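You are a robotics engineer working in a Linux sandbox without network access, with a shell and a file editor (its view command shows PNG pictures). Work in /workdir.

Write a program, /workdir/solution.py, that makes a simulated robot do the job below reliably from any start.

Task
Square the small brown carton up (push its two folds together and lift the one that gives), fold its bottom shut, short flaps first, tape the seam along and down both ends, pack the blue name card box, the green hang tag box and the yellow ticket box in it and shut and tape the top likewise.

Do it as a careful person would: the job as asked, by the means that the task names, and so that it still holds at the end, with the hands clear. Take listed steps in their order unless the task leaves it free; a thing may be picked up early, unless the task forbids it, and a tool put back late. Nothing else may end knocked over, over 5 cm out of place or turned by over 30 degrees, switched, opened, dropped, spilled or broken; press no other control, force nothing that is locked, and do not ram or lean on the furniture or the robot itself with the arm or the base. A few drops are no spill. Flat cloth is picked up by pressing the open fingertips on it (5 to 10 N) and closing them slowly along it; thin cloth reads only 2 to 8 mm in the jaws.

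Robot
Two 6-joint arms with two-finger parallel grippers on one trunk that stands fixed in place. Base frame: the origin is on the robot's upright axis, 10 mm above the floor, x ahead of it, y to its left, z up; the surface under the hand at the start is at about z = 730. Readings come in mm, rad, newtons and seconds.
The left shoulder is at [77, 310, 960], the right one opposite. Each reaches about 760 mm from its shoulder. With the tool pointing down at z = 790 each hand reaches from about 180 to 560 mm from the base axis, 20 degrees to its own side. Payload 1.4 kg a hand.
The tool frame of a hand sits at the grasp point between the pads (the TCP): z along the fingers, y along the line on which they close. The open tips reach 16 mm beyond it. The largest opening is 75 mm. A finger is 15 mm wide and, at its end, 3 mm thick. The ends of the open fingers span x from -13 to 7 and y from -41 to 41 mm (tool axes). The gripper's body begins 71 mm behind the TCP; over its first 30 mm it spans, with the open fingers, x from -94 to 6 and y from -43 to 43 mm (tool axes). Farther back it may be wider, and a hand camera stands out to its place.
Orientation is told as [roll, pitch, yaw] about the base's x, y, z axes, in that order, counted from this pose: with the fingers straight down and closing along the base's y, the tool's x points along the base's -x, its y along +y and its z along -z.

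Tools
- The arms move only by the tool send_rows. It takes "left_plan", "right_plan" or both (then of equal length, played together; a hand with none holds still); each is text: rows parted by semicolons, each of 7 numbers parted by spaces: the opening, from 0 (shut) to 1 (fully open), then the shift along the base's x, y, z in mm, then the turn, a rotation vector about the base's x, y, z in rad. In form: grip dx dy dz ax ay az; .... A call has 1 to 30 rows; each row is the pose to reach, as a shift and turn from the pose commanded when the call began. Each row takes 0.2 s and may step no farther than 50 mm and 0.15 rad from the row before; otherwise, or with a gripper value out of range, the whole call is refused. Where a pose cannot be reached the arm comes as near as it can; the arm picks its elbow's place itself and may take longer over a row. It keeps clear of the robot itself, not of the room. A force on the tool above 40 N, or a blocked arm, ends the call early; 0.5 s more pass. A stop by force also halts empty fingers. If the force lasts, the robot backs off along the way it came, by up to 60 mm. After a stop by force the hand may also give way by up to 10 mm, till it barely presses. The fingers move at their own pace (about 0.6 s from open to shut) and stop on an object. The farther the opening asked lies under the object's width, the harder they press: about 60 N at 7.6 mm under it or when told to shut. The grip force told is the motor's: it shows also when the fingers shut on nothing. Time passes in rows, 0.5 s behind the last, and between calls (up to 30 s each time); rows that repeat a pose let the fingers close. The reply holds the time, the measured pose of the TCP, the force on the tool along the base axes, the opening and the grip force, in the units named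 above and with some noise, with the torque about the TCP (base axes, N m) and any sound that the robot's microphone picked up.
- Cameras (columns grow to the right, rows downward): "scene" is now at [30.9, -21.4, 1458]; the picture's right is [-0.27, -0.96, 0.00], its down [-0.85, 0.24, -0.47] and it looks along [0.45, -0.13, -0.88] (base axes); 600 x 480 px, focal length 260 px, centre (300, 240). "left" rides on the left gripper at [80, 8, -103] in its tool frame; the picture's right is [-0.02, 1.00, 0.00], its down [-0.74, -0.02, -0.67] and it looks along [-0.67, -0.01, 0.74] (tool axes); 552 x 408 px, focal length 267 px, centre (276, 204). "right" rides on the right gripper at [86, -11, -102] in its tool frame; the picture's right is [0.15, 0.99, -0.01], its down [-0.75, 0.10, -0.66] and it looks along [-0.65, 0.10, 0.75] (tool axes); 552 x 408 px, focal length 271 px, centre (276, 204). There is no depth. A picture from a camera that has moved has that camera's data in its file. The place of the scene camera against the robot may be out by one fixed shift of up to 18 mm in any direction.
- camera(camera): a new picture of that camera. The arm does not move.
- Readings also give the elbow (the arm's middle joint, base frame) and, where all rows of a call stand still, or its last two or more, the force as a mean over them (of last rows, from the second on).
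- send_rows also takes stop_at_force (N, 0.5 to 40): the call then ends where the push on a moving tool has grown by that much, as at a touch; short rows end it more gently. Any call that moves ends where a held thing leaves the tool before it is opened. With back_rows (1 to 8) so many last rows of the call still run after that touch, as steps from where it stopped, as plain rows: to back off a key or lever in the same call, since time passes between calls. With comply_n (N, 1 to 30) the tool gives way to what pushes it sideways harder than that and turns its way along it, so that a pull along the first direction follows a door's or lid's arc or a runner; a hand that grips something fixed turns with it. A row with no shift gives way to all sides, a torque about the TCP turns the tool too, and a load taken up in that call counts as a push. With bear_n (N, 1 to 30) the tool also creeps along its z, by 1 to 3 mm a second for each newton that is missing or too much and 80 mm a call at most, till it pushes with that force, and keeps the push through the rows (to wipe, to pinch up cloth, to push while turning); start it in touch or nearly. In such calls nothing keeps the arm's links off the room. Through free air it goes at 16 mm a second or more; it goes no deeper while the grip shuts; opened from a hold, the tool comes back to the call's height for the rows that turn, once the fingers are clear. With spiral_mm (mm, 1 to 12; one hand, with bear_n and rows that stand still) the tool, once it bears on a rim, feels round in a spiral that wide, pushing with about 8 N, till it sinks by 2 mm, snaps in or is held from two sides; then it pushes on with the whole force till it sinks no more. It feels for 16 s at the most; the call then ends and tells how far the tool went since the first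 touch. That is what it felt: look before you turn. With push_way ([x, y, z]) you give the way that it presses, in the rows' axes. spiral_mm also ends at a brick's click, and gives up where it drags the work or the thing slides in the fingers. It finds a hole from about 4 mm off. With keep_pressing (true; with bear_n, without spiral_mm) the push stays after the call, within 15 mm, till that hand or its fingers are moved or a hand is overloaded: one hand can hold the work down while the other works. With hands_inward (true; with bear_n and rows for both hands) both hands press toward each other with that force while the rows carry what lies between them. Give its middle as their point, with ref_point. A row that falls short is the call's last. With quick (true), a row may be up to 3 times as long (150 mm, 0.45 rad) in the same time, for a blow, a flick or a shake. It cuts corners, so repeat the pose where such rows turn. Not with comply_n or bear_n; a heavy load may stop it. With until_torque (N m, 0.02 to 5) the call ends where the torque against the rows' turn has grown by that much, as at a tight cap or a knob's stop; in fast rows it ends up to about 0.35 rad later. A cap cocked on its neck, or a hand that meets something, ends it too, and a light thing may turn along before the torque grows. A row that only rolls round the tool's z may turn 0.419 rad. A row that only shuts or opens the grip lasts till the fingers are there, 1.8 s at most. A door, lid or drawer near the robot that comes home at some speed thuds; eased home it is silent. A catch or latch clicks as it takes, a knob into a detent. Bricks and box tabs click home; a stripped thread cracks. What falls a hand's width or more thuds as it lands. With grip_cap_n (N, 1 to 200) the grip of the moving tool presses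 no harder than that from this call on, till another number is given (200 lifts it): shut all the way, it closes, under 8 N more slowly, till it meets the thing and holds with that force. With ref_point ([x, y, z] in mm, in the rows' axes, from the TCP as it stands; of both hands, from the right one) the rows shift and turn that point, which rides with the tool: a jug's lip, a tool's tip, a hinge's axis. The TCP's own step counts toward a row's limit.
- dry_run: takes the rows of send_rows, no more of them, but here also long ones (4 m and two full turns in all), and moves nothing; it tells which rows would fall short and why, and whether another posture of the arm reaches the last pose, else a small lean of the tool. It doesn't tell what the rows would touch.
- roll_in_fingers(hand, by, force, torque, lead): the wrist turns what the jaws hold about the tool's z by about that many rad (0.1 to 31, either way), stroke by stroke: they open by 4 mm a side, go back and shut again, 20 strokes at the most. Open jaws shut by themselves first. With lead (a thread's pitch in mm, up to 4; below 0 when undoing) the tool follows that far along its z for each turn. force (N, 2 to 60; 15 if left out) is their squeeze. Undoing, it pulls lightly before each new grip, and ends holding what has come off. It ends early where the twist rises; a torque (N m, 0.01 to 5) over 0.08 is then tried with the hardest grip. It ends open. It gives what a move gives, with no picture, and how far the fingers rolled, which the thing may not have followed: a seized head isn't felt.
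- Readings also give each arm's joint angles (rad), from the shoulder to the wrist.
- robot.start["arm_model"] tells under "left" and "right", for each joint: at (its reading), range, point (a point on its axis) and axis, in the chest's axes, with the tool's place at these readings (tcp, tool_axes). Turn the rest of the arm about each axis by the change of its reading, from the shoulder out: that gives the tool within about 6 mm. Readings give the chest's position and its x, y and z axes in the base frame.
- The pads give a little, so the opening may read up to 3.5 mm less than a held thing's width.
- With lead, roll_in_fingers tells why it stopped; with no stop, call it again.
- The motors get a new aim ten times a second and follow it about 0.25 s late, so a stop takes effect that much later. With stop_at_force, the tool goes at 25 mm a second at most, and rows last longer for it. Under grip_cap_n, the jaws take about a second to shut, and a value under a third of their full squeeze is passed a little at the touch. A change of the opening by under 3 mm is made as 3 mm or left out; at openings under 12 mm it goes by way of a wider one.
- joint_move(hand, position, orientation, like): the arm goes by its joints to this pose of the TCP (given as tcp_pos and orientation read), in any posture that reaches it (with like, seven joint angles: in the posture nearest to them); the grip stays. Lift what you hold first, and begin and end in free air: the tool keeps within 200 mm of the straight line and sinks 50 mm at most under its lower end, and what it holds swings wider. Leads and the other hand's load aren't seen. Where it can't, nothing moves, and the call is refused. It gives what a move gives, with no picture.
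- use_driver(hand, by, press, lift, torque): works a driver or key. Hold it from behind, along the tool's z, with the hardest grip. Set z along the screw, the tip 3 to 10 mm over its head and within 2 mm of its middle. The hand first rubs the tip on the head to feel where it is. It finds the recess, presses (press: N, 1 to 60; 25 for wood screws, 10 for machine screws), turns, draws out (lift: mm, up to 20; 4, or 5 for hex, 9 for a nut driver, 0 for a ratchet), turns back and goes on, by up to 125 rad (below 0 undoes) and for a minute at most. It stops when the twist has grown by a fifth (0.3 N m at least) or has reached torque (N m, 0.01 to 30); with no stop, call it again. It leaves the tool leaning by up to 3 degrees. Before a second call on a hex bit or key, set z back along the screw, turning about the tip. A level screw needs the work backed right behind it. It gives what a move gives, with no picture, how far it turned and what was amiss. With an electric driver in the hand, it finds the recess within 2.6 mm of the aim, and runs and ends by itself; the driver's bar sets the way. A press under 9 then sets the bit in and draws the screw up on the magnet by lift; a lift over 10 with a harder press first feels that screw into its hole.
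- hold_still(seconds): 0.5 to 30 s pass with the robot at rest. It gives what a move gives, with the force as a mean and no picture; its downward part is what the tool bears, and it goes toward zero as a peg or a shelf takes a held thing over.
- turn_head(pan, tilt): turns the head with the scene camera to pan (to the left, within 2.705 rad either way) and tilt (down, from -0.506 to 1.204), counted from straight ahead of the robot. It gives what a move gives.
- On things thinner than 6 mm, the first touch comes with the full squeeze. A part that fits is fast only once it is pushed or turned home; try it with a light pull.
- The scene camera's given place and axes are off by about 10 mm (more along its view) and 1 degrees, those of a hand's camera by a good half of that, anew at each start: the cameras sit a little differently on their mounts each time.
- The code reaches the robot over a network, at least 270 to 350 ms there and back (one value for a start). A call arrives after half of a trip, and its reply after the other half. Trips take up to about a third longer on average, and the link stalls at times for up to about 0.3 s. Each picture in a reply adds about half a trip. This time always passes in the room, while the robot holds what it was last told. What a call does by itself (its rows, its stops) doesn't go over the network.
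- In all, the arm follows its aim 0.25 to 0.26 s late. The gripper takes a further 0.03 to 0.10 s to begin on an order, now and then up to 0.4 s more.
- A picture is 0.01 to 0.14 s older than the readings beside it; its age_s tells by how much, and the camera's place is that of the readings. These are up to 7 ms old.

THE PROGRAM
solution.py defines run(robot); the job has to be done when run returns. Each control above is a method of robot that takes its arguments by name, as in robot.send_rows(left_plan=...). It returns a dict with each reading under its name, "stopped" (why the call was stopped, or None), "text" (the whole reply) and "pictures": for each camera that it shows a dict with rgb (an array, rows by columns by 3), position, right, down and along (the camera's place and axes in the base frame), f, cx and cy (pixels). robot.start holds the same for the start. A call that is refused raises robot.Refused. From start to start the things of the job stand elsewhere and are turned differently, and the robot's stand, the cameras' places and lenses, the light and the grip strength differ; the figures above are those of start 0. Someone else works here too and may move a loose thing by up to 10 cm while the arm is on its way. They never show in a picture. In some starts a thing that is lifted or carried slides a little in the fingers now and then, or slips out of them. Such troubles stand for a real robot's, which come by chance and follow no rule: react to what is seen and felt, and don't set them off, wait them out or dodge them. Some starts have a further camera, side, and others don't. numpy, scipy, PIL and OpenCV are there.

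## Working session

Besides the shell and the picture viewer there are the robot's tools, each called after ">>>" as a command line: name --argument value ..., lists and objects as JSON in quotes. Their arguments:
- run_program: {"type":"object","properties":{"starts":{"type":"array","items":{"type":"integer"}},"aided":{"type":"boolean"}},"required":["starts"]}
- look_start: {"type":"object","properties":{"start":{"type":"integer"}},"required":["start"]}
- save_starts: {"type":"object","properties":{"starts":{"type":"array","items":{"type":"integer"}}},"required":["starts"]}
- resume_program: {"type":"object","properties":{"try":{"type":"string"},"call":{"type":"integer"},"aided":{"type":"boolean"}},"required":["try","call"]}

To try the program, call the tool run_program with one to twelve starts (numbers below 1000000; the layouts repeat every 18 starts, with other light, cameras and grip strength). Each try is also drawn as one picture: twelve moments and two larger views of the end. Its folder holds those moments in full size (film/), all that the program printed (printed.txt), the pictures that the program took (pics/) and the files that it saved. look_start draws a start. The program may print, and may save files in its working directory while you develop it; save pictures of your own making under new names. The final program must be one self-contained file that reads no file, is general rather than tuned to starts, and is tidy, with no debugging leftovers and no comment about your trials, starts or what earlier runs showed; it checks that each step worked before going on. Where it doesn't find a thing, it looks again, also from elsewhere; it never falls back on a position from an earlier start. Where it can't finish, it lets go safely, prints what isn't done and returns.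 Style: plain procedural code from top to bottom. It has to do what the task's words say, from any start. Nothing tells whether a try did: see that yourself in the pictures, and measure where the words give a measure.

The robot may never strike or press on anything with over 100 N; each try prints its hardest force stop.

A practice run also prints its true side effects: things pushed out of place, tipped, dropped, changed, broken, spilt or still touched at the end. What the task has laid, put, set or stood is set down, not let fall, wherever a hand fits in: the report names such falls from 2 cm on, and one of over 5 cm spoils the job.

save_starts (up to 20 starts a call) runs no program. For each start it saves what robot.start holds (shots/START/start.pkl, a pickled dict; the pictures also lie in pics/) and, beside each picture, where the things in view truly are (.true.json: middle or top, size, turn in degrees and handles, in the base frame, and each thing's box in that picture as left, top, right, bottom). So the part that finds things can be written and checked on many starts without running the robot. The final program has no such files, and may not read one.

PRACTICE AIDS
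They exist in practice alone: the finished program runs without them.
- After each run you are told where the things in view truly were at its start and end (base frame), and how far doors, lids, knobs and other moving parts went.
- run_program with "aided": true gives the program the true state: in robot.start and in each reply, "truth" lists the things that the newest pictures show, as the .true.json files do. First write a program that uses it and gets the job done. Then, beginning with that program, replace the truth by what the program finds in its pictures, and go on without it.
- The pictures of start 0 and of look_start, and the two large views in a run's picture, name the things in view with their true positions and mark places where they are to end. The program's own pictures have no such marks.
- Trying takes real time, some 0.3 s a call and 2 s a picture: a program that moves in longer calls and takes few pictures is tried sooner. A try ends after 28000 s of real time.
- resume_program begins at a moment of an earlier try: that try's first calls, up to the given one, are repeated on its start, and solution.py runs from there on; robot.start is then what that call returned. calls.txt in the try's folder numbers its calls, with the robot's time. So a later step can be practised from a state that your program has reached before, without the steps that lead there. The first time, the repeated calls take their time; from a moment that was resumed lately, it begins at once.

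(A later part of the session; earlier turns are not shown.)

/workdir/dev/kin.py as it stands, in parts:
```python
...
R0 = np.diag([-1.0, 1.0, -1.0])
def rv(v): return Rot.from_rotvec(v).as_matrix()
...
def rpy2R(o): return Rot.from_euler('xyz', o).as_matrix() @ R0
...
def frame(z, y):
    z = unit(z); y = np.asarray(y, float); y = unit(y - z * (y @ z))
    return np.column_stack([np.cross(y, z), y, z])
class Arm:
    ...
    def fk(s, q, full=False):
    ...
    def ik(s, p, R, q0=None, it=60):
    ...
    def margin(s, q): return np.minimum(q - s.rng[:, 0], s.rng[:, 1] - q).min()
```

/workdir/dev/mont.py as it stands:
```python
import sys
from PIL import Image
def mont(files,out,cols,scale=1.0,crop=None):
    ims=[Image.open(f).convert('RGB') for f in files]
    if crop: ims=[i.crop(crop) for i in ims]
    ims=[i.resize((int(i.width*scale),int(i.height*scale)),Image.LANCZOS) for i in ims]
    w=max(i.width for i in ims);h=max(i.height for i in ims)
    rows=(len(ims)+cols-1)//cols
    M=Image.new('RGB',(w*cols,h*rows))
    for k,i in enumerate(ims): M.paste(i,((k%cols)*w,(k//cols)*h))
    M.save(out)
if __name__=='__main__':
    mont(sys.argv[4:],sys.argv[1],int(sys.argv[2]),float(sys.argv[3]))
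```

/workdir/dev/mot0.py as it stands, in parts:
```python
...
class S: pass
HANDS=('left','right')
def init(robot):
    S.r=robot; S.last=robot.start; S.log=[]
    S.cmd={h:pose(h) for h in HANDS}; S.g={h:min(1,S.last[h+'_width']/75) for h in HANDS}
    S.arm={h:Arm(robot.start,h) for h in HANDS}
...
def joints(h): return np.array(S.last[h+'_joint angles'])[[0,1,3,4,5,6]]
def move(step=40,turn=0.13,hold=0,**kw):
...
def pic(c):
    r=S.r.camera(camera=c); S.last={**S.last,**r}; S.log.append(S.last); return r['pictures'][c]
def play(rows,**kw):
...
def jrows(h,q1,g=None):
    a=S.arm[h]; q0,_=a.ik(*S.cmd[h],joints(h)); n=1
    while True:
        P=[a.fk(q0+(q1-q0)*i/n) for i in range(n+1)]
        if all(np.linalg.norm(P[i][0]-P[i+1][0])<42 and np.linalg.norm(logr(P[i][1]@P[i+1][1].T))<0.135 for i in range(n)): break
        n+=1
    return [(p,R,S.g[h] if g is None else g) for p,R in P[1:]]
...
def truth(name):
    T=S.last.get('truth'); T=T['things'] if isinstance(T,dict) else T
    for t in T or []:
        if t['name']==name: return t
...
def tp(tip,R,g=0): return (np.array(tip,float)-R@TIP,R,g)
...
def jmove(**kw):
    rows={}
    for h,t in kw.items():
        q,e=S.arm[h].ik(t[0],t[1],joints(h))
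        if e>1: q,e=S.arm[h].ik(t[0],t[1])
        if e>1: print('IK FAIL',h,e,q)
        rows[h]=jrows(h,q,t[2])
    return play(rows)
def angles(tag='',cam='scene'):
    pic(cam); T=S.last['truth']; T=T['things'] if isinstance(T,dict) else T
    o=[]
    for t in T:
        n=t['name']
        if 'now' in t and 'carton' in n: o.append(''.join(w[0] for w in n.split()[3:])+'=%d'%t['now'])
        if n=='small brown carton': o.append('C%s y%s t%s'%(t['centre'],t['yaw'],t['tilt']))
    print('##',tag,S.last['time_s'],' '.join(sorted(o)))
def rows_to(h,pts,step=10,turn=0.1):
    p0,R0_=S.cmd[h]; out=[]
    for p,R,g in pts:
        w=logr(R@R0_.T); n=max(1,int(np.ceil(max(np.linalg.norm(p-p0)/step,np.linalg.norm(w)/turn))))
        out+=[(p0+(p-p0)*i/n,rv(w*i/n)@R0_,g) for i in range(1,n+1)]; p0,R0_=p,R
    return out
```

View /workdir/dev/m1.png

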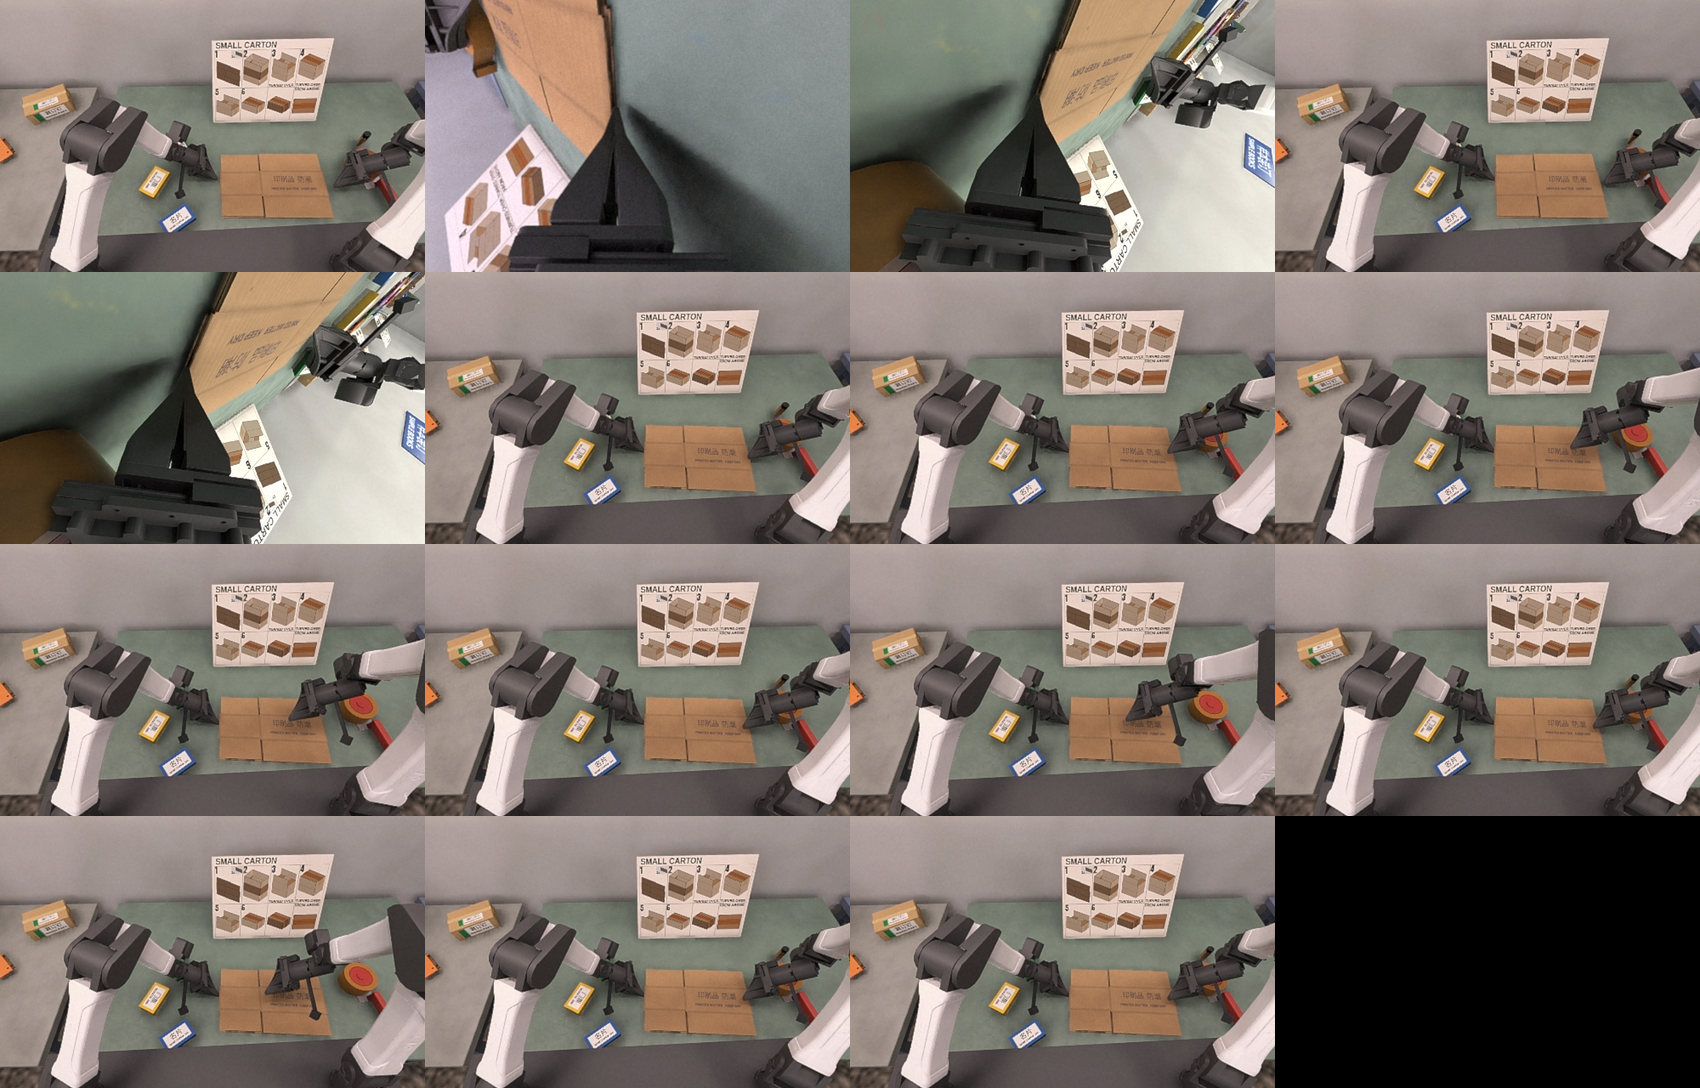

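```bash
cd /workdir; cat >> dev/mot0.py <<'E'
import builtins
_f=open('out.txt','w')
def print(*a): builtins.print(*a,file=_f,flush=True)
E
cat > dev/e2.py <<'E'
def run(robot):
    init(robot)
    c=np.array([332,-135,737.]); a=np.radians(-93); u=np.array([np.cos(a),np.sin(a),0]); 
    RL=lambda t: frame(u*np.sin(np.radians(t))-Z*np.cos(np.radians(t)),-u-Z*0.5)
    RR=lambda t: frame(-u*np.sin(np.radians(t))-Z*np.cos(np.radians(t)),-u+Z*0.5)
    jmove(left=tp(c-125*u+60*Z,RL(30)),right=tp(c+265*u+60*Z,RR(25)))
    for d in (5,-6,-14): move(left=tp(c-125*u+d*Z,RL(30)),right=tp(c+265*u+d*Z,RR(25)),step=6)
    move(left=tp(c-100*u-14*Z,RL(30)),right=tp(c+225*u-8*Z,RR(25)),step=4)
    angles('pushed'); pic('right')
    H=c+110*u+2*Z
    arc=lambda r,d: H+r*(u*np.cos(np.radians(d))+Z*np.sin(np.radians(d)))
    for A in ((5,10,15,20),(30,40,50),(60,70,80,90)):
        play({'right':rows_to('right',[tp(arc(113-d*0.1,d),RR(min(70,25+d))) for d in A],6)})
        angles(str(A))
    for d in (100,120,140):
        play({'right':rows_to('right',[tp(arc(105,x),RR(70)) for x in range(90,d+1,10)],8)})
        angles('at %d'%d)
        play({'right':rows_to('right',[tp(arc(105,x),RR(70)) for x in range(d,39,-10)],15)})
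        angles('released')
        play({'right':rows_to('right',[tp(arc(105,x),RR(70)) for x in range(40,91 if d<140 else 41,10)],15)})
    robot.hold_still(seconds=10); angles('later')
E
cat dev/kin.py dev/mot0.py dev/e2.py > solution.py
cat > dev/show.sh <<'E'
#!/bin/bash
# usage: show.sh cols scale [glob] [skip] ; montage of the last run's pictures -> dev/m1.png
d=${RUN:-$(ls -d /workdir/runs/* | tail -1)}
python3 -c "
import sys,glob; sys.path.insert(0,'/workdir/dev')
from mont import mont
mont(sorted(glob.glob('$d/pics/${3:-*}.png'))[${4:-3:}],'/workdir/dev/m1.png',$1,$2,${CROP:-(50,40,550,380)})"
E
chmod +x dev/show.sh
cat > dev/tops.py <<'E'
import pickle,json,numpy as np,cv2
from PIL import Image
ims=[]
for i in range(18):
    s=pickle.load(open(f'shots/{i}/start.pkl','rb')); c=s['pictures']['scene']
    z=[t for t in json.load(open(f'shots/{i}/pics/000_scene.true.json'))['things'] if 'foot_top_z' in t][0]['foot_top_z'][0]
    X,Y=np.meshgrid(np.arange(1000,0,-5.),np.arange(650,-850,-5.),indexing='ij')
    d=np.stack([X,Y,X*0+z],-1)-c['position']; w=d@np.array(c['along'])
    im=cv2.remap(c['rgb'],(c['cx']+c['f']*(d@np.array(c['right']))/w).astype('f'),(c['cy']+c['f']*(d@np.array(c['down']))/w).astype('f'),cv2.INTER_LINEAR)
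    for x in (200,400,600): cv2.line(im,(0,(1000-x)//5),(300,(1000-x)//5),(255,255,0),1)
    for y in (-300,0,300): cv2.line(im,((650-y)//5,0),((650-y)//5,200),(255,255,0),1)
    cv2.putText(im,str(i),(3,15),0,0.6,(255,0,0),2); ims.append(im)
Image.fromarray(np.vstack([np.hstack(ims[k:k+6]) for k in (0,6,12)])).save('dev/m2.png')
E
python3 dev/tops.py
```

```text
(no output)
```

>>> run_program --starts '[4]' --aided true

```text
start 4: the program ran to its end; ended at 65 s after 30 calls; force stops 0; side effects: order gun is still touched; picture: runs/007_start4/film.png
truly, at the start (base frame, mm): small brown carton middle [332.0, -135.0, 739.0], turned -93.0 degrees; blue name card box middle [216.0, 116.0, 753.0], turned -56.0 degrees; small brown carton inside top [293.0, -133.0, 810.0], turned -93.0 degrees; green hang tag box middle [467.0, 128.0, 753.0], turned -155.0 degrees; yellow ticket box middle [349.0, 198.0, 753.0], turned 151.0 degrees; small brown carton left wall middle [334.0, -95.0, 745.0], turned to 2.0 degrees (shut 90.0, open 0.0); small brown carton left bottom flap middle [257.0, -91.0, 745.0], turned to 0.0 degrees (shut 90.0, open 0.0); small brown carton front bottom flap middle [251.0, -131.0, 739.0], turned to 0.0 degrees (shut 90.0, open 0.0); small brown carton left top flap middle [412.0, -100.0, 745.0], turned to 0.0 degrees (shut 90.0, open 0.0); small brown carton front top flap middle [413.0, -140.0, 739.0], turned to 0.0 degrees (shut 90.0, open 0.0); small brown carton back wall middle [324.0, -275.0, 747.0], turned to 178.0 degrees (shut 90.0, open 0.0); small brown carton back bottom flap middle [243.0, -270.0, 747.0], turned to 0.0 degrees (shut 90.0, open 0.0); small brown carton back top flap middle [405.0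, -280.0, 747.0], turned to 0.0 degrees (shut 90.0, open 0.0); leaflet middle [698.0, -227.0, 870.0], turned -92.0 degrees
truly, at the end (base frame, mm): small brown carton middle [332.0, -115.0, 739.0], turned -94.0 degrees; blue name card box middle [216.0, 116.0, 753.0], turned -56.0 degrees; small brown carton inside top [293.0, -112.0, 810.0], turned -94.0 degrees; green hang tag box middle [467.0, 128.0, 753.0], turned -155.0 degrees; yellow ticket box middle [349.0, 198.0, 753.0], turned 151.0 degrees; small brown carton right wall middle [320.0, -294.0, 741.0], turned to 2.0 degrees (shut 90.0, open 0.0); small brown carton left wall middle [335.0, -75.0, 745.0], turned to 2.0 degrees (shut 90.0, open 0.0); small brown carton right bottom flap middle [243.0, -289.0, 741.0], turned to -0.0 degrees (shut 90.0, open 0.0); small brown carton back wall middle [323.0, -254.0, 747.0], turned to 178.0 degrees (shut 90.0, open 0.0); small brown carton left top flap middle [412.0, -80.0, 745.0], turned to 0.0 degrees (shut 90.0, open 0.0); small brown carton left bottom flap middle [258.0, -69.0, 745.0], turned to 0.0 degrees (shut 90.0, open 0.0); small brown carton right top flap middle [397.0, -300.0, 741.0], turned to -0.0 degrees (shut 90.0, open 0.0); small brown carton back bottom flap middle [242.0, -249.0, 747.0], turned to 0.0 degrees (shut 90.0, open 0.0); small brown carton back top flap middle [404.0, -260.0, 747.0], turned to 0.0 degrees (shut 90.0, open 0.0); small brown carton front top flap middle [413.0, -120.0, 739.0], turned to 0.0 degrees (shut 90.0, open 0.0); small brown carton front bottom flap middle [251.0, -109.0, 739.0], turned to 0.0 degrees (shut 90.0, open 0.0)
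truly, parts that move: small brown carton left wall turns from 90 (shut) to 0 (open) degrees: 2 at the start, 2 to 2 on the way, 2 at the end; small brown carton left bottom flap turns from 90 (shut) to 0 (open) degrees: 0 at the start, 0 to 0 on the way, 0 at the end; small brown carton front bottom flap turns from 90 (shut) to 0 (open) degrees: 0 at the start, 0 to 0 on the way, 0 at the end; small brown carton left top flap turns from 90 (shut) to 0 (open) degrees: 0 at the start, 0 to 0 on the way, 0 at the end; small brown carton front top flap turns from 90 (shut) to 0 (open) degrees: 0 at the start, 0 to 0 on the way, 0 at the end; small brown carton back wall turns from 90 (shut) to 0 (open) degrees: 178 at the start, 178 to 178 on the way, 178 at the end; small brown carton back bottom flap turns from 90 (shut) to 0 (open) degrees: 0 at the start, 0 to 0 on the way, 0 at the end; small brown carton back top flap turns from 90 (shut) to 0 (open) degrees: 0 at the start, 0 to 0 on the way, 0 at the end
```

```bash
cd /workdir; d=$(ls -d runs/* | tail -1); cut -d q -f1 $d/out.txt; dev/show.sh 4 0.7
```

```text
left at [339.7  -0.3 817.9] err [3.74 1.73 7.04] [-0.06 -0.8   0.02] F [0.5, 0.1, 1.7] 
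right at [ 318.3 -407.   816.5] err [ 3.52 -0.77  5.  ] [-1.12 -0.11 -0.1 ] F [0.7, 0.0, 1.8] 
left at [340.5  -1.6 761.5] err [4.54 0.43 5.64] [ 0.06 -0.63  0.02] F [0.3, 0.7, 1.2] 
right at [ 316.9 -407.5  760.1] err [ 2.12 -1.27  3.6 ] [-0.71 -0.08 -0.21] F [-0.6, 0.4, 1.4] 
left at [339.6  -1.4 757. ] err [ 3.64  0.63 12.14] [-0.11 -0.51  0.02] F [1.4, 2.6, 5.4] 
right at [ 317.4 -407.9  759.5] err [ 2.62 -1.67 14.  ] [-0.72 -0.19 -0.1 ] F [-1.1, 0.7, 7.8] 
left at [339.7  -1.2 756.4] err [ 3.74  0.83 19.54] [-0.6  -0.14  0.08] F [-1.6, 5.1, 8.6] 
right at [ 317.7 -407.6  759.5] err [ 2.92 -1.37 22.  ] [-0.6  -0.2  -0.21] F [-1.9, -0.7, 14.9] 
left at [339.7  -4.3 756. ] err [ 5.04 22.69 19.14] [1.78 2.05 1.36] F [-1.1, 12.0, 14.0] 
right at [ 317.2 -403.9  757.3] err [  0.33 -37.61  13.8 ] [-7.39  0.54  0.32] F [-2.3, -10.0, 16.4] 
## pushed 10.7 C[332.0, -135.0, 739.0] y-93.0 t0 bbf=0 btf=0 bw=178 fbf=0 ftf=0 lbf=0 ltf=0 lw=2
right at [ 316.8 -360.   789. ] err [-0.4   0.15  0.72] [-0.72 -0.19  0.08] F [-1.6, 0.9, 0.4] 
## (5, 10, 15, 20) 14.4 C[332.0, -115.0, 739.0] y-94.0 t0 bbf=0 btf=0 bw=178 fbf=0 ftf=0 lbf=0 ltf=0 lw=2 rbf=0 rw=2
right at [ 319.4 -331.6  827.9] err [ 0.57 -2.57  0.69] [-1.03 -0.18  0.02] F [-1.2, -0.4, 0.8] 
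## (30, 40, 50) 17.5 C[332.0, -115.0, 739.0] y-94.0 t0 bbf=0 btf=0 bw=178 fbf=0 ftf=0 lbf=0 ltf=0 lw=2 rbf=0 rw=2
right at [ 320.9 -261.8  845.6] err [-1.56 -2.09 -2.87] [-0.16  1.04  0.31] F [0.2, -1.5, -0.6] 
## (60, 70, 80, 90) 21.9 C[332.0, -115.0, 739.0] y-94.0 t0 bbf=0 btf=0 bw=178 fbf=0 ftf=0 lbf=0 ltf=0 lw=2 rbf=0 rw=2
right at [ 321.4 -242.6  845.2] err [-2.01 -1.1  -2.68] [-0.23  0.93  0.31] F [1.3, -1.6, -1.6] 
## at 100 24.0 C[332.0, -115.0, 739.0] y-94.0 t0 bbf=0 btf=0 bw=178 fbf=0 ftf=0 lbf=0 ltf=0 lw=2 rbf=0 rw=2
STOP stopped in row 13 (right hand): the arm was blocked; the commanded pose is now the measured one []
right at [ 321.2 -330.6  825.5] err [0. 0. 0.] [0. 0. 0.] F [0.4, -0.6, 0.6] 
## released 28.0 C[332.0, -115.0, 739.0] y-94.0 t0 bbf=0 btf=0 bw=178 fbf=0 ftf=0 lbf=0 ltf=0 lw=2 rbf=0 rw=2
right at [ 319.9 -262.   845.2] err [-2.56 -2.29 -4.27] [-0.2   0.3   0.31] F [1.7, -3.1, -0.3] 
right at [ 322.6 -209.7  831. ] err [-2.61 -2.42 -4.4 ] [-0.48  0.31  0.08] F [1.3, -0.9, -0.9] 
## at 120 34.4 C[332.0, -115.0, 739.0] y-94.0 t0 bbf=0 btf=0 bw=178 fbf=0 ftf=0 lbf=0 ltf=0 lw=2 rbf=0 rw=2
right at [ 322.1 -338.5  822.8] err [ 3.85  1.53 10.83] [-0.43 -0.78  0.25] F [-0.6, 2.2, 3.1] 
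## released 39.1 C[332.0, -115.0, 739.0] y-94.0 t0 bbf=0 btf=0 bw=178 fbf=0 ftf=0 lbf=0 ltf=0 lw=2 rbf=0 rw=2
right at [ 322.1 -261.1  845.2] err [-0.36 -1.39 -4.27] [-0.2   0.3   0.19] F [2.3, -2.6, -1.2] 
right at [ 327.7 -182.6  812. ] err [ 1.03 -3.22  0.03] [-0.78 -0.93  0.01] F [0.1, -1.0, 0.7] 
## at 140 46.6 C[332.0, -115.0, 739.0] y-94.0 t0 bbf=0 btf=0 bw=178 fbf=0 ftf=0 lbf=0 ltf=0 lw=2 rbf=0 rw=2
right at [ 321.3 -336.1  822.9] err [ 3.05  3.93 10.93] [-0.24 -0.5   0.31] F [-1.6, 2.0, 1.6] 
## released 52.0 C[332.0, -115.0, 739.0] y-94.0 t0 bbf=0 btf=0 bw=178 fbf=0 ftf=0 lbf=0 ltf=0 lw=2 rbf=0 rw=2
right at [ 321.3 -336.   822.9] err [ 3.05  4.03 10.93] [-0.24 -0.5   0.31] F [0.0, 1.3, 2.0] 
## later 53.5 C[332.0, -115.0, 739.0] y-94.0 t0 bbf=0 btf=0 bw=178 fbf=0 ftf=0 lbf=0 ltf=0 lw=2 rbf=0 rw=2
```

View /workdir/dev/m1.png

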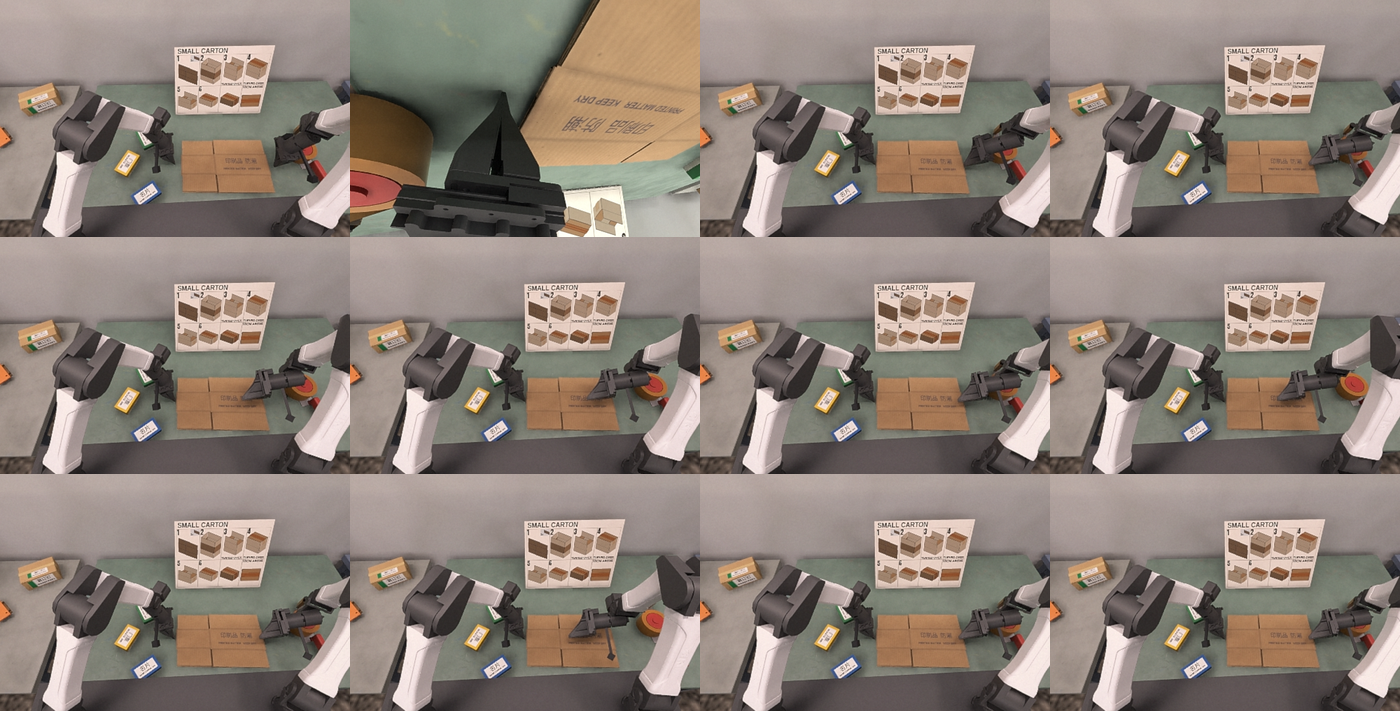

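View /workdir/dev/m2.png

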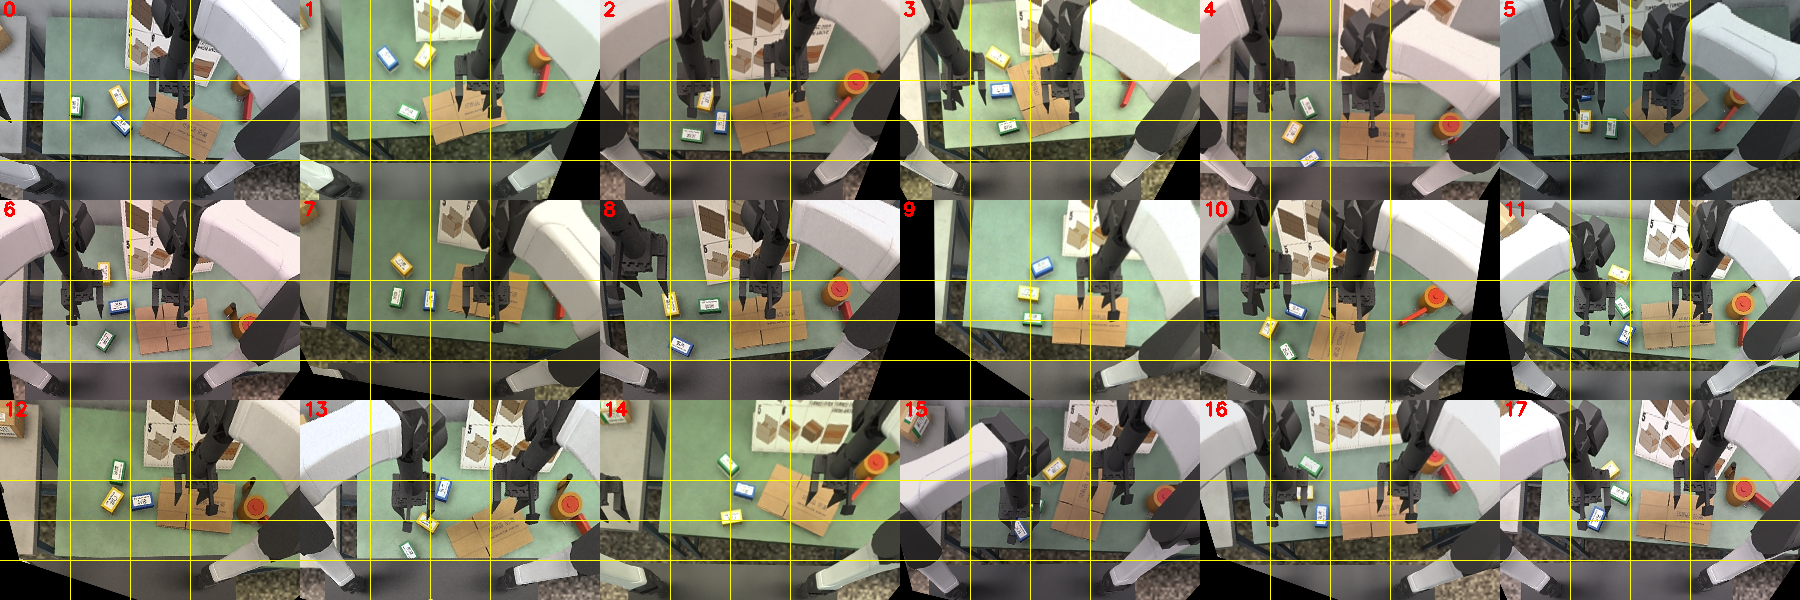

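```bash
cd /workdir; cat > dev/e3.py <<'E'
def run(robot):
    init(robot)
    rng=np.random.default_rng(1); data=[]
    B={'right':truth('blue name card box'),'left':truth('yellow ticket box')}
    park={'left':([380,300,950],R0,1),'right':([380,-300,950],R0,1)}
    jmove(**{h:(np.array(park[h][0],float),R0,1) for h in HANDS})
    for h in HANDS:
        b=B[h]; y=(b['yaw']+90)%180-90
        if h=='right' and y<-60: y+=180
        R=rv([0,0,np.radians(y)])@R0; c=np.array(b['centre'])
        jmove(**{h:(c+90*Z,R,1)}); move(**{h:(c+6*Z,R,1)},step=15); move(**{h:(c+6*Z,R,0)},hold=5,grip_cap_n=20)
        data.append({k:v for k,v in S.last.items() if k!='pictures'}|{'cmd':dict(S.cmd),'tag':'grip'+h})
        move(**{h:(c+120*Z,R,0)},step=20); jmove(**{h:(np.array(park[h][0],float),R0,0)})
    pic('left'); pic('right'); pic('scene')
    for i in range(70):
        rows={}
        for h,sg in (('left',1),('right',-1)):
            a=S.arm[h]
            while True:
                q=rng.uniform(a.rng[:,0]+0.15,a.rng[:,1]-0.15)
                if i%2: q=joints(h)+rng.normal(0,0.08,6)
                if a.margin(q)<0.1: continue
                p,R=a.fk(q)
                if not(300<p[0]<560 and 150<sg*p[1]<420 and 880<p[2]<1100 and R[2,2]<0.2): continue
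                rr=jrows(h,q)
                if all(r[0][2]>870 and 270<r[0][0]<570 and sg*r[0][1]>130 for r in rr): break
            rows[h]=rr+[rr[-1]]*2
        play(rows)
        data.append({k:v for k,v in S.last.items() if k!='pictures'}|{'cmd':dict(S.cmd),'tag':'m'})
    pickle.dump((robot.start,data),open('log.pkl','wb'))
E
cat dev/kin.py dev/mot0.py dev/e3.py > solution.py
```

```text
(no output)
```

>>> run_program --starts '[12,30]' --aided true

```text
start 12: the program ran to its end; ended at 279 s after 88 calls; force stops 0; side effects: order cards is still touched; order tickets is still touched; picture: runs/008_start12/film.png
truly, at the start (base frame, mm): blue name card box middle [439.0, -74.0, 749.0], turned 99.0 degrees; small brown carton inside top [398.0, -257.0, 806.0], turned -97.0 degrees; green hang tag box middle [573.0, 32.0, 749.0], turned -12.0 degrees; yellow ticket box middle [445.0, 60.0, 749.0], turned 146.0 degrees; small brown carton left bottom flap middle [365.0, -213.0, 740.0], turned to 0.0 degrees (shut 90.0, open 0.0); small brown carton front bottom flap middle [356.0, -252.0, 734.0], turned to 0.0 degrees (shut 90.0, open 0.0); small brown carton left wall middle [442.0, -223.0, 740.0], turned to 2.0 degrees (shut 90.0, open 0.0); small brown carton back bottom flap middle [339.0, -391.0, 743.0], turned to 0.0 degrees (shut 90.0, open 0.0); small brown carton left top flap middle [519.0, -232.0, 740.0], turned to 0.0 degrees (shut 90.0, open 0.0); small brown carton back wall middle [419.0, -401.0, 743.0], turned to 178.0 degrees (shut 90.0, open 0.0); small brown carton back top flap middle [500.0, -411.0, 743.0], turned to 0.0 degrees (shut 90.0, open 0.0); purple sample pad middle [402.0, 792.0, 748.0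], turned -94.0 degrees; leaflet middle [703.0, -302.0, 865.0], turned -92.0 degrees; pad rest middle [443.0, 789.0, 739.0], turned -94.0 degrees; green sample pad middle [485.0, 786.0, 748.0], turned -94.0 degrees; red tape gun middle [365.0, -610.0, 761.0], turned 34.0 degrees
truly, at the end (base frame, mm): small brown carton middle [437.0, -262.0, 734.0], turned -97.0 degrees; blue name card box middle [463.0, -406.0, 1071.0], turned -176.0 degrees; small brown carton inside top [398.0, -257.0, 806.0], turned -97.0 degrees; green hang tag box middle [573.0, 32.0, 749.0], turned -12.0 degrees; yellow ticket box middle [386.0, 165.0, 1027.0], turned -110.0 degrees; small brown carton back wall middle [419.0, -401.0, 743.0], turned to 178.0 degrees (shut 90.0, open 0.0); small brown carton back top flap middle [500.0, -411.0, 743.0], turned to 0.0 degrees (shut 90.0, open 0.0); small brown carton back bottom flap middle [339.0, -391.0, 743.0], turned to 0.0 degrees (shut 90.0, open 0.0); small brown carton front top flap middle [517.0, -273.0, 734.0], turned to 0.0 degrees (shut 90.0, open 0.0); leaflet middle [703.0, -302.0, 865.0], turned -92.0 degrees; small brown carton left wall middle [442.0, -223.0, 740.0], turned to 2.0 degrees (shut 90.0, open 0.0); small brown carton left top flap middle [519.0, -232.0, 740.0], turned to 0.0 degrees (shut 90.0, open 0.0); small brown carton front bottom flap middle [356.0, -252.0, 734.0], turned to 0.0 degrees (shut 90.0, open 0.0); red tape gun middle [365.0, -610.0, 761.0], turned 34.0 degrees; small brown carton left bottom flap middle [365.0, -213.0, 740.0], turned to 0.0 degrees (shut 90.0, open 0.0)
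truly, parts that move: small brown carton left bottom flap turns from 90 (shut) to 0 (open) degrees: 0 at the start, 0 to 0 on the way, 0 at the end; small brown carton front bottom flap turns from 90 (shut) to 0 (open) degrees: 0 at the start, 0 to 0 on the way, 0 at the end; small brown carton left wall turns from 90 (shut) to 0 (open) degrees: 2 at the start, 2 to 2 on the way, 2 at the end; small brown carton back bottom flap turns from 90 (shut) to 0 (open) degrees: 0 at the start, 0 to 0 on the way, 0 at the end; small brown carton left top flap turns from 90 (shut) to 0 (open) degrees: 0 at the start, 0 to 0 on the way, 0 at the end; small brown carton back wall turns from 90 (shut) to 0 (open) degrees: 178 at the start, 178 to 178 on the way, 178 at the end; small brown carton back top flap turns from 90 (shut) to 0 (open) degrees: 0 at the start, 0 to 0 on the way, 0 at the end; small brown carton front top flap turns from 90 (shut) to 0 (open) degrees: 0 at the start, 0 to 0 on the way, 0 at the end

start 30: the program ran to its end; ended at 305 s after 88 calls; force stops 0; side effects: order cards is still touched; order tickets is still touched; picture: runs/008_start30/film.png
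truly, at the start (base frame, mm): blue name card box middle [439.0, -74.0, 749.0], turned 99.0 degrees; small brown carton inside top [398.0, -257.0, 806.0], turned -97.0 degrees; green hang tag box middle [573.0, 32.0, 749.0], turned -12.0 degrees; yellow ticket box middle [445.0, 60.0, 749.0], turned 146.0 degrees; small brown carton left bottom flap middle [365.0, -213.0, 740.0], turned to 0.0 degrees (shut 90.0, open 0.0); small brown carton front bottom flap middle [356.0, -252.0, 734.0], turned to 0.0 degrees (shut 90.0, open 0.0); small brown carton back bottom flap middle [339.0, -391.0, 743.0], turned to 0.0 degrees (shut 90.0, open 0.0); small brown carton left wall middle [442.0, -223.0, 740.0], turned to 2.0 degrees (shut 90.0, open 0.0); small brown carton back wall middle [419.0, -401.0, 743.0], turned to 178.0 degrees (shut 90.0, open 0.0); small brown carton left top flap middle [519.0, -232.0, 740.0], turned to 0.0 degrees (shut 90.0, open 0.0); small brown carton front top flap middle [517.0, -273.0, 734.0], turned to 0.0 degrees (shut 90.0, open 0.0); small brown carton back top flap middle [500.0, -411.0, 743.0], turned to 0.0 degrees (shut 90.0, open 0.0); red tape gun middle [365.0, -610.0, 761.0], turned 34.0 degrees
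truly, at the end (base frame, mm): small brown carton middle [437.0, -262.0, 734.0], turned -97.0 degrees; blue name card box middle [449.0, -397.0, 1080.0], turned -164.0 degrees; small brown carton inside top [398.0, -257.0, 806.0], turned -97.0 degrees; green hang tag box middle [573.0, 32.0, 749.0], turned -12.0 degrees; yellow ticket box middle [379.0, 169.0, 1030.0], turned -119.0 degrees; small brown carton back wall middle [419.0, -401.0, 743.0], turned to 178.0 degrees (shut 90.0, open 0.0); small brown carton back top flap middle [500.0, -411.0, 743.0], turned to 0.0 degrees (shut 90.0, open 0.0); small brown carton back bottom flap middle [339.0, -391.0, 743.0], turned to 0.0 degrees (shut 90.0, open 0.0); small brown carton front top flap middle [517.0, -273.0, 734.0], turned to 0.0 degrees (shut 90.0, open 0.0); leaflet middle [703.0, -302.0, 865.0], turned -92.0 degrees; small brown carton left wall middle [442.0, -223.0, 740.0], turned to 2.0 degrees (shut 90.0, open 0.0); small brown carton front bottom flap middle [356.0, -252.0, 734.0], turned to 0.0 degrees (shut 90.0, open 0.0); small brown carton left top flap middle [519.0, -232.0, 740.0], turned to 0.0 degrees (shut 90.0, open 0.0); red tape gun middle [365.0, -610.0, 761.0], turned 34.0 degrees; small brown carton left bottom flap middle [365.0, -213.0, 740.0], turned to 0.0 degrees (shut 90.0, open 0.0)
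truly, parts that move: small brown carton left bottom flap turns from 90 (shut) to 0 (open) degrees: 0 at the start, 0 to 0 on the way, 0 at the end; small brown carton front bottom flap turns from 90 (shut) to 0 (open) degrees: 0 at the start, 0 to 0 on the way, 0 at the end; small brown carton back bottom flap turns from 90 (shut) to 0 (open) degrees: 0 at the start, 0 to 0 on the way, 0 at the end; small brown carton left wall turns from 90 (shut) to 0 (open) degrees: 2 at the start, 2 to 2 on the way, 2 at the end; small brown carton back wall turns from 90 (shut) to 0 (open) degrees: 178 at the start, 178 to 178 on the way, 178 at the end; small brown carton left top flap turns from 90 (shut) to 0 (open) degrees: 0 at the start, 0 to 0 on the way, 0 at the end; small brown carton front top flap turns from 90 (shut) to 0 (open) degrees: 0 at the start, 0 to 0 on the way, 0 at the end; small brown carton back top flap turns from 90 (shut) to 0 (open) degrees: 0 at the start, 0 to 0 on the way, 0 at the end
```

```bash
cd /workdir; d=$(ls -d runs/* | tail -1); grep -c STOP $d/out.txt; grep STOP $d/out.txt | cut -c1-250 | head -5; python3 - <<E
import pickle
s,D=pickle.load(open('$d/log.pkl','rb'))
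for d in D[:6]:
    T=d['truth']; T=T['things'] if isinstance(T,dict) else T
    print(d['tag'],d['left_tcp_pos'],d['right_tcp_pos'],d['left_width'],[(t['name'][:4],t['centre'],t['yaw'],t['tilt'],t['size']) for t in T if t['name'][:4] in('blue','yell')])
E
```

```text
0
gripleft [445.2, 58.2, 759.8] [374.0, -298.3, 952.7] 59.3 [('blue', [439.0, -74.0, 749.0], 99.0, 0, [102.0, 60.0, 32.0]), ('yell', [445.0, 60.0, 749.0], 145.0, 0, [102.0, 60.0, 32.0])]
gripright [380.1, 300.5, 946.2] [439.1, -73.7, 757.9] 59.1 [('blue', [440.0, -74.0, 749.0], 99.0, 0, [102.0, 60.0, 32.0]), ('yell', [378.0, 302.0, 937.0], 179.0, 1, [102.0, 60.0, 32.0])]
m [432.3, 252.8, 887.3] [344.7, -381.1, 878.0] 59.1 [('blue', [335.0, -375.0, 869.0], -43.0, 49, [102.0, 60.0, 32.0]), ('yell', [432.0, 253.0, 877.0], 131.0, 16, [102.0, 60.0, 32.0])]
m [424.6, 233.1, 932.3] [364.8, -402.0, 886.5] 59.1 [('blue', [356.0, -396.0, 880.0], -48.0, 54, [102.0, 60.0, 32.0]), ('yell', [424.0, 229.0, 921.0], 136.0, 26, [102.0, 60.0, 32.0])]
m [511.4, 303.3, 988.0] [308.2, -202.1, 942.2] 59.1 [('blue', [299.0, -195.0, 939.0], -13.0, 65, [102.0, 60.0, 32.0]), ('yell', [514.0, 295.0, 985.0], -125.0, 72, [102.0, 60.0, 32.0])]
m [497.9, 261.2, 975.9] [367.4, -200.0, 1005.8] 59.1 [('blue', [360.0, -194.0, 1004.0], -10.0, 70, [102.0, 60.0, 32.0]), ('yell', [500.0, 253.0, 973.0], -130.0, 71, [102.0, 60.0, 32.0])]
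```

```bash
cd /workdir; cat > dev/fit1.py <<'E'
import sys,pickle; sys.path.insert(0,'dev')
from kin import *
np.set_printoptions(precision=2,suppress=True,linewidth=170)
def grav(a,q):
    p,R,P,A=a.fk(q,True)
    ms=[(1,1.47,(P[1]+P[2])/2),(2,0.98,(P[2]+P[3])/2),(3,0.47,P[3]+0.8*(P[4]-P[3])),(4,0.40,P[5]),(5,0.65,P[5]+R@[5,0,45])]
    t=np.zeros(6)
    for j,m,c in ms:
        for i in range(j+1): t[i]+=A[i]@np.cross(c-P[i],[0,0,-9.81*m])/1000
    return t
for run in sys.argv[1:]:
  s,D=pickle.load(open(run+'/log.pkl','rb'))
  for h,n in (('left','yell'),('right','blue')):
    a=Arm(s,h); X=[]
    for d in D[2:]:
        T=d['truth']; T=T['things'] if isinstance(T,dict) else T
        t=[t for t in T if t['name'][:4]==n]
        q=np.array(d[h+'_joint angles'])[[0,1,3,4,5,6]]
        q,_=a.ik(np.array(d[h+'_tcp_pos']),rpy2R(d[h+'_orientation']),q)
        if t: X.append((q,grav(a,q),t[0],a.ik(*d['cmd'][h],q)[0]))
    def res(x,mode):
        r=[]
        for q,tau,t,_ in X:
            qq=q.copy()
            if 'o' in mode: qq=qq+np.radians(x[6:12])
            if 'c' in mode: qq=qq+np.radians(x[12:18])*tau
            if 'b' in mode: qq=qq+np.radians(x[18:24])*np.tanh(tau/0.05)
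            if 's' in mode: qq=qq+np.radians(x[24:30])*(q-a.at)
            p,R=a.fk(qq); c=p+R@x[:3]; Rb=R@rv(np.radians(x[3:6]))@R0
            if 't' in mode: c=c+x[30:33]
            yaw=np.degrees(np.arctan2(Rb[1,0],Rb[0,0])); tilt=np.degrees(np.arccos(Rb[2,2]))
            r.append(np.r_[c-t['centre'],((yaw-t['yaw']+90)%180-90)*np.hypot(Rb[0,0],Rb[1,0]),tilt-t['tilt']])
        return np.r_[np.ravel(r),x[6:]*0.1]
    for mode in ('','o','oc','ob','ocb','ocbs','ocbt'):
        r=least_squares(res,np.zeros(33),args=(mode,),loss='soft_l1'); e=r.fun[:-27].reshape(-1,5); x=r.x
        print(run[-8:],h,len(X),mode.ljust(4),'rms',np.sqrt((e**2).mean(0)),*[f'{k}{x[i:i+6]}' for k,i in zip('ocbst',(6,12,18,24,30)) if k in mode and (len(mode)<4 or k in 'st')], x[:6] if mode=='ocb' else '')
    E=np.array([x[0]-x[3] for x in X]); dq=np.diff([x[3] for x in X],axis=0)
    print('  track err mrad: pos-moving',[int(1000*np.median(E[1:,j][dq[:,j]>0.03])) for j in range(6)],'neg',[int(1000*np.median(E[1:,j][dq[:,j]<-0.03])) for j in range(6)],'std',[int(1000*np.std(E[1:,j][dq[:,j]<-0.03])) for j in range(6)])
E
python3 dev/fit1.py runs/008_start12 runs/008_start30
```

```text
_start12 left 70      rms [2.74 3.04 2.28 1.75 1.37] 
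_start12 left 70 o    rms [2.51 2.35 1.9  1.66 1.24] o[ 0.25 -0.59  0.74 -0.99  0.05 -0.  ] 
_start12 left 70 oc   rms [2.4  2.38 1.82 1.67 1.23] o[ 0.25 -1.24  0.7  -1.1   0.07 -0.  ] c[-0.    0.07  0.02  0.3   0.43  4.25] 
_start12 left 70 ob   rms [2.49 2.31 1.94 1.65 1.24] o[ 0.25 -0.32  0.36 -1.07  0.06  0.01] b[ 0.   -0.32  0.36  0.15  0.    0.74] 
_start12 left 70 ocb  rms [2.41 2.34 1.85 1.65 1.22] o[ 0.25 -0.61  0.33 -1.09  0.07 -0.  ] c[ 0.    0.06  0.02  0.17  0.68 -0.48] b[-0.   -0.6   0.33  0.14 -0.1   0.84] [ 3.16  1.81 11.67  0.53 -0.89  2.01]
_start12 left 70 ocbs rms [2.16 2.21 1.68 1.63 1.24] s[ 0.81  2.03 -0.1   0.34  0.58  0.13] 
_start12 left 70 ocbt rms [2.22 2.18 1.68 1.64 1.22] t[-5.19 -0.22 -0.75] 
  track err mrad: pos-moving [-3, -3, -1, 14, -6, -14] neg [2, 14, 18, 32, 9, 9] std [3, 6, 5, 17, 11, 6]
_start12 right 70      rms [4.13 5.63 6.41 2.31 2.54] 
_start12 right 70 o    rms [3.14 3.81 5.22 1.92 2.37] o[-0.68 -1.92  1.92 -2.43 -1.97 -0.  ] 
_start12 right 70 oc   rms [2.51 3.87 3.69 1.91 2.43] o[-0.57 -3.83  3.67 -2.36 -1.8   0.  ] c[ 0.    0.22 -0.28  0.16  1.61 13.66] 
_start12 right 70 ob   rms [3.2  3.54 5.26 1.87 2.35] o[-0.71 -1.1   0.9  -2.25 -1.93 -0.  ] b[ 0.   -1.09  0.89  0.24  0.56  2.17] 
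_start12 right 70 ocb  rms [2.69 3.7  3.58 1.89 2.44] o[-0.57 -1.85  1.9  -2.56 -1.79  0.  ] c[ 0.    0.21 -0.32 -0.12  0.24 -0.43] b[ 0.   -1.86  1.9   0.6   0.54  2.11] [12.9  -2.41 13.44 -0.86 -0.52 -2.79]
_start12 right 70 ocbs rms [2.71 3.01 3.49 1.89 2.52] s[ 1.32 -0.35 -0.41 -0.29  0.24 -0.36] 
_start12 right 70 ocbt rms [2.29 2.95 3.02 1.84 2.37] t[-10.54   0.14   4.91] 
  track err mrad: pos-moving [-5, -2, 0, 5, -16, -7] neg [5, 15, 18, 25, 13, 6] std [3, 5, 6, 17, 14, 8]
_start30 left 70      rms [1.3  2.5  2.1  0.45 0.57] 
_start30 left 70 o    rms [0.85 1.17 1.43 0.36 0.36] o[ 0.28 -0.63  0.77 -0.98  0.09 -0.  ] 
_start30 left 70 oc   rms [0.65 1.27 0.82 0.36 0.37] o[ 0.27 -1.45  0.84 -1.05  0.13  0.  ] c[-0.    0.09  0.    0.28  0.57 -1.55] 
_start30 left 70 ob   rms [0.78 1.18 1.42 0.37 0.36] o[ 0.28 -0.35  0.4  -1.03  0.08  0.  ] b[-0.   -0.34  0.4   0.11  0.11 -0.49] 
_start30 left 70 ocb  rms [0.6  1.27 0.81 0.37 0.37] o[ 0.28 -0.7   0.43 -1.06  0.14 -0.  ] c[ 0.    0.09 -0.    0.14  0.03 -0.3 ] b[-0.   -0.7   0.43  0.19  0.16 -0.21] [1.91 1.71 8.17 0.35 0.9  1.05]
_start30 left 70 ocbs rms [0.49 1.01 0.45 0.33 0.35] s[ 0.6   0.33 -0.08  0.45  0.23 -0.1 ] 
_start30 left 70 ocbt rms [0.39 0.97 0.44 0.32 0.35] t[-4.22 -1.27  0.69] 
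  track err mrad: pos-moving [-3, -4, 0, 11, -2, -7] neg [3, 15, 17, 36, 7, 9] std [3, 7, 4, 14, 10, 7]
_start30 right 70      rms [4.14 4.4  6.21 1.49 1.55] 
_start30 right 70 o    rms [2.38 3.03 4.59 0.42 0.37] o[-0.33 -2.33  2.49 -3.15 -1.45  0.01] 
_start30 right 70 oc   rms [1.5  3.16 1.84 0.54 0.64] o[-0.22 -4.37  3.33 -3.07 -1.44 -0.01] c[-0.    0.3  -0.1  -0.09  1.34  2.2 ] 
_start30 right 70 ob   rms [2.18 3.   4.7  0.39 0.4 ] o[-0.33 -1.26  1.22 -3.   -1.46  0.01] b[-0.   -1.25  1.23  0.04  0.37  1.47] 
_start30 right 70 ocb  rms [1.7  3.04 1.62 0.5  0.65] o[-0.26 -2.16  1.73 -3.36 -1.51 -0.01] c[-0.    0.29 -0.13 -0.39  0.12 -0.63] b[-0.   -2.15  1.74  0.66  0.44  0.49] [ 6.37 -2.43  4.88 -1.78  2.2  -2.07]
_start30 right 70 ocbs rms [1.14 1.24 1.19 0.72 0.75] s[ 1.96  0.74 -0.04  0.11  0.31 -0.21] 
_start30 right 70 ocbt rms [0.38 0.86 0.4  0.33 0.35] t[-12.57   1.16   2.3 ] 
  track err mrad: pos-moving [-4, -2, 0, 4, -8, -7] neg [3, 13, 19, 27, 10, 2] std [2, 5, 7, 17, 15, 6]
```

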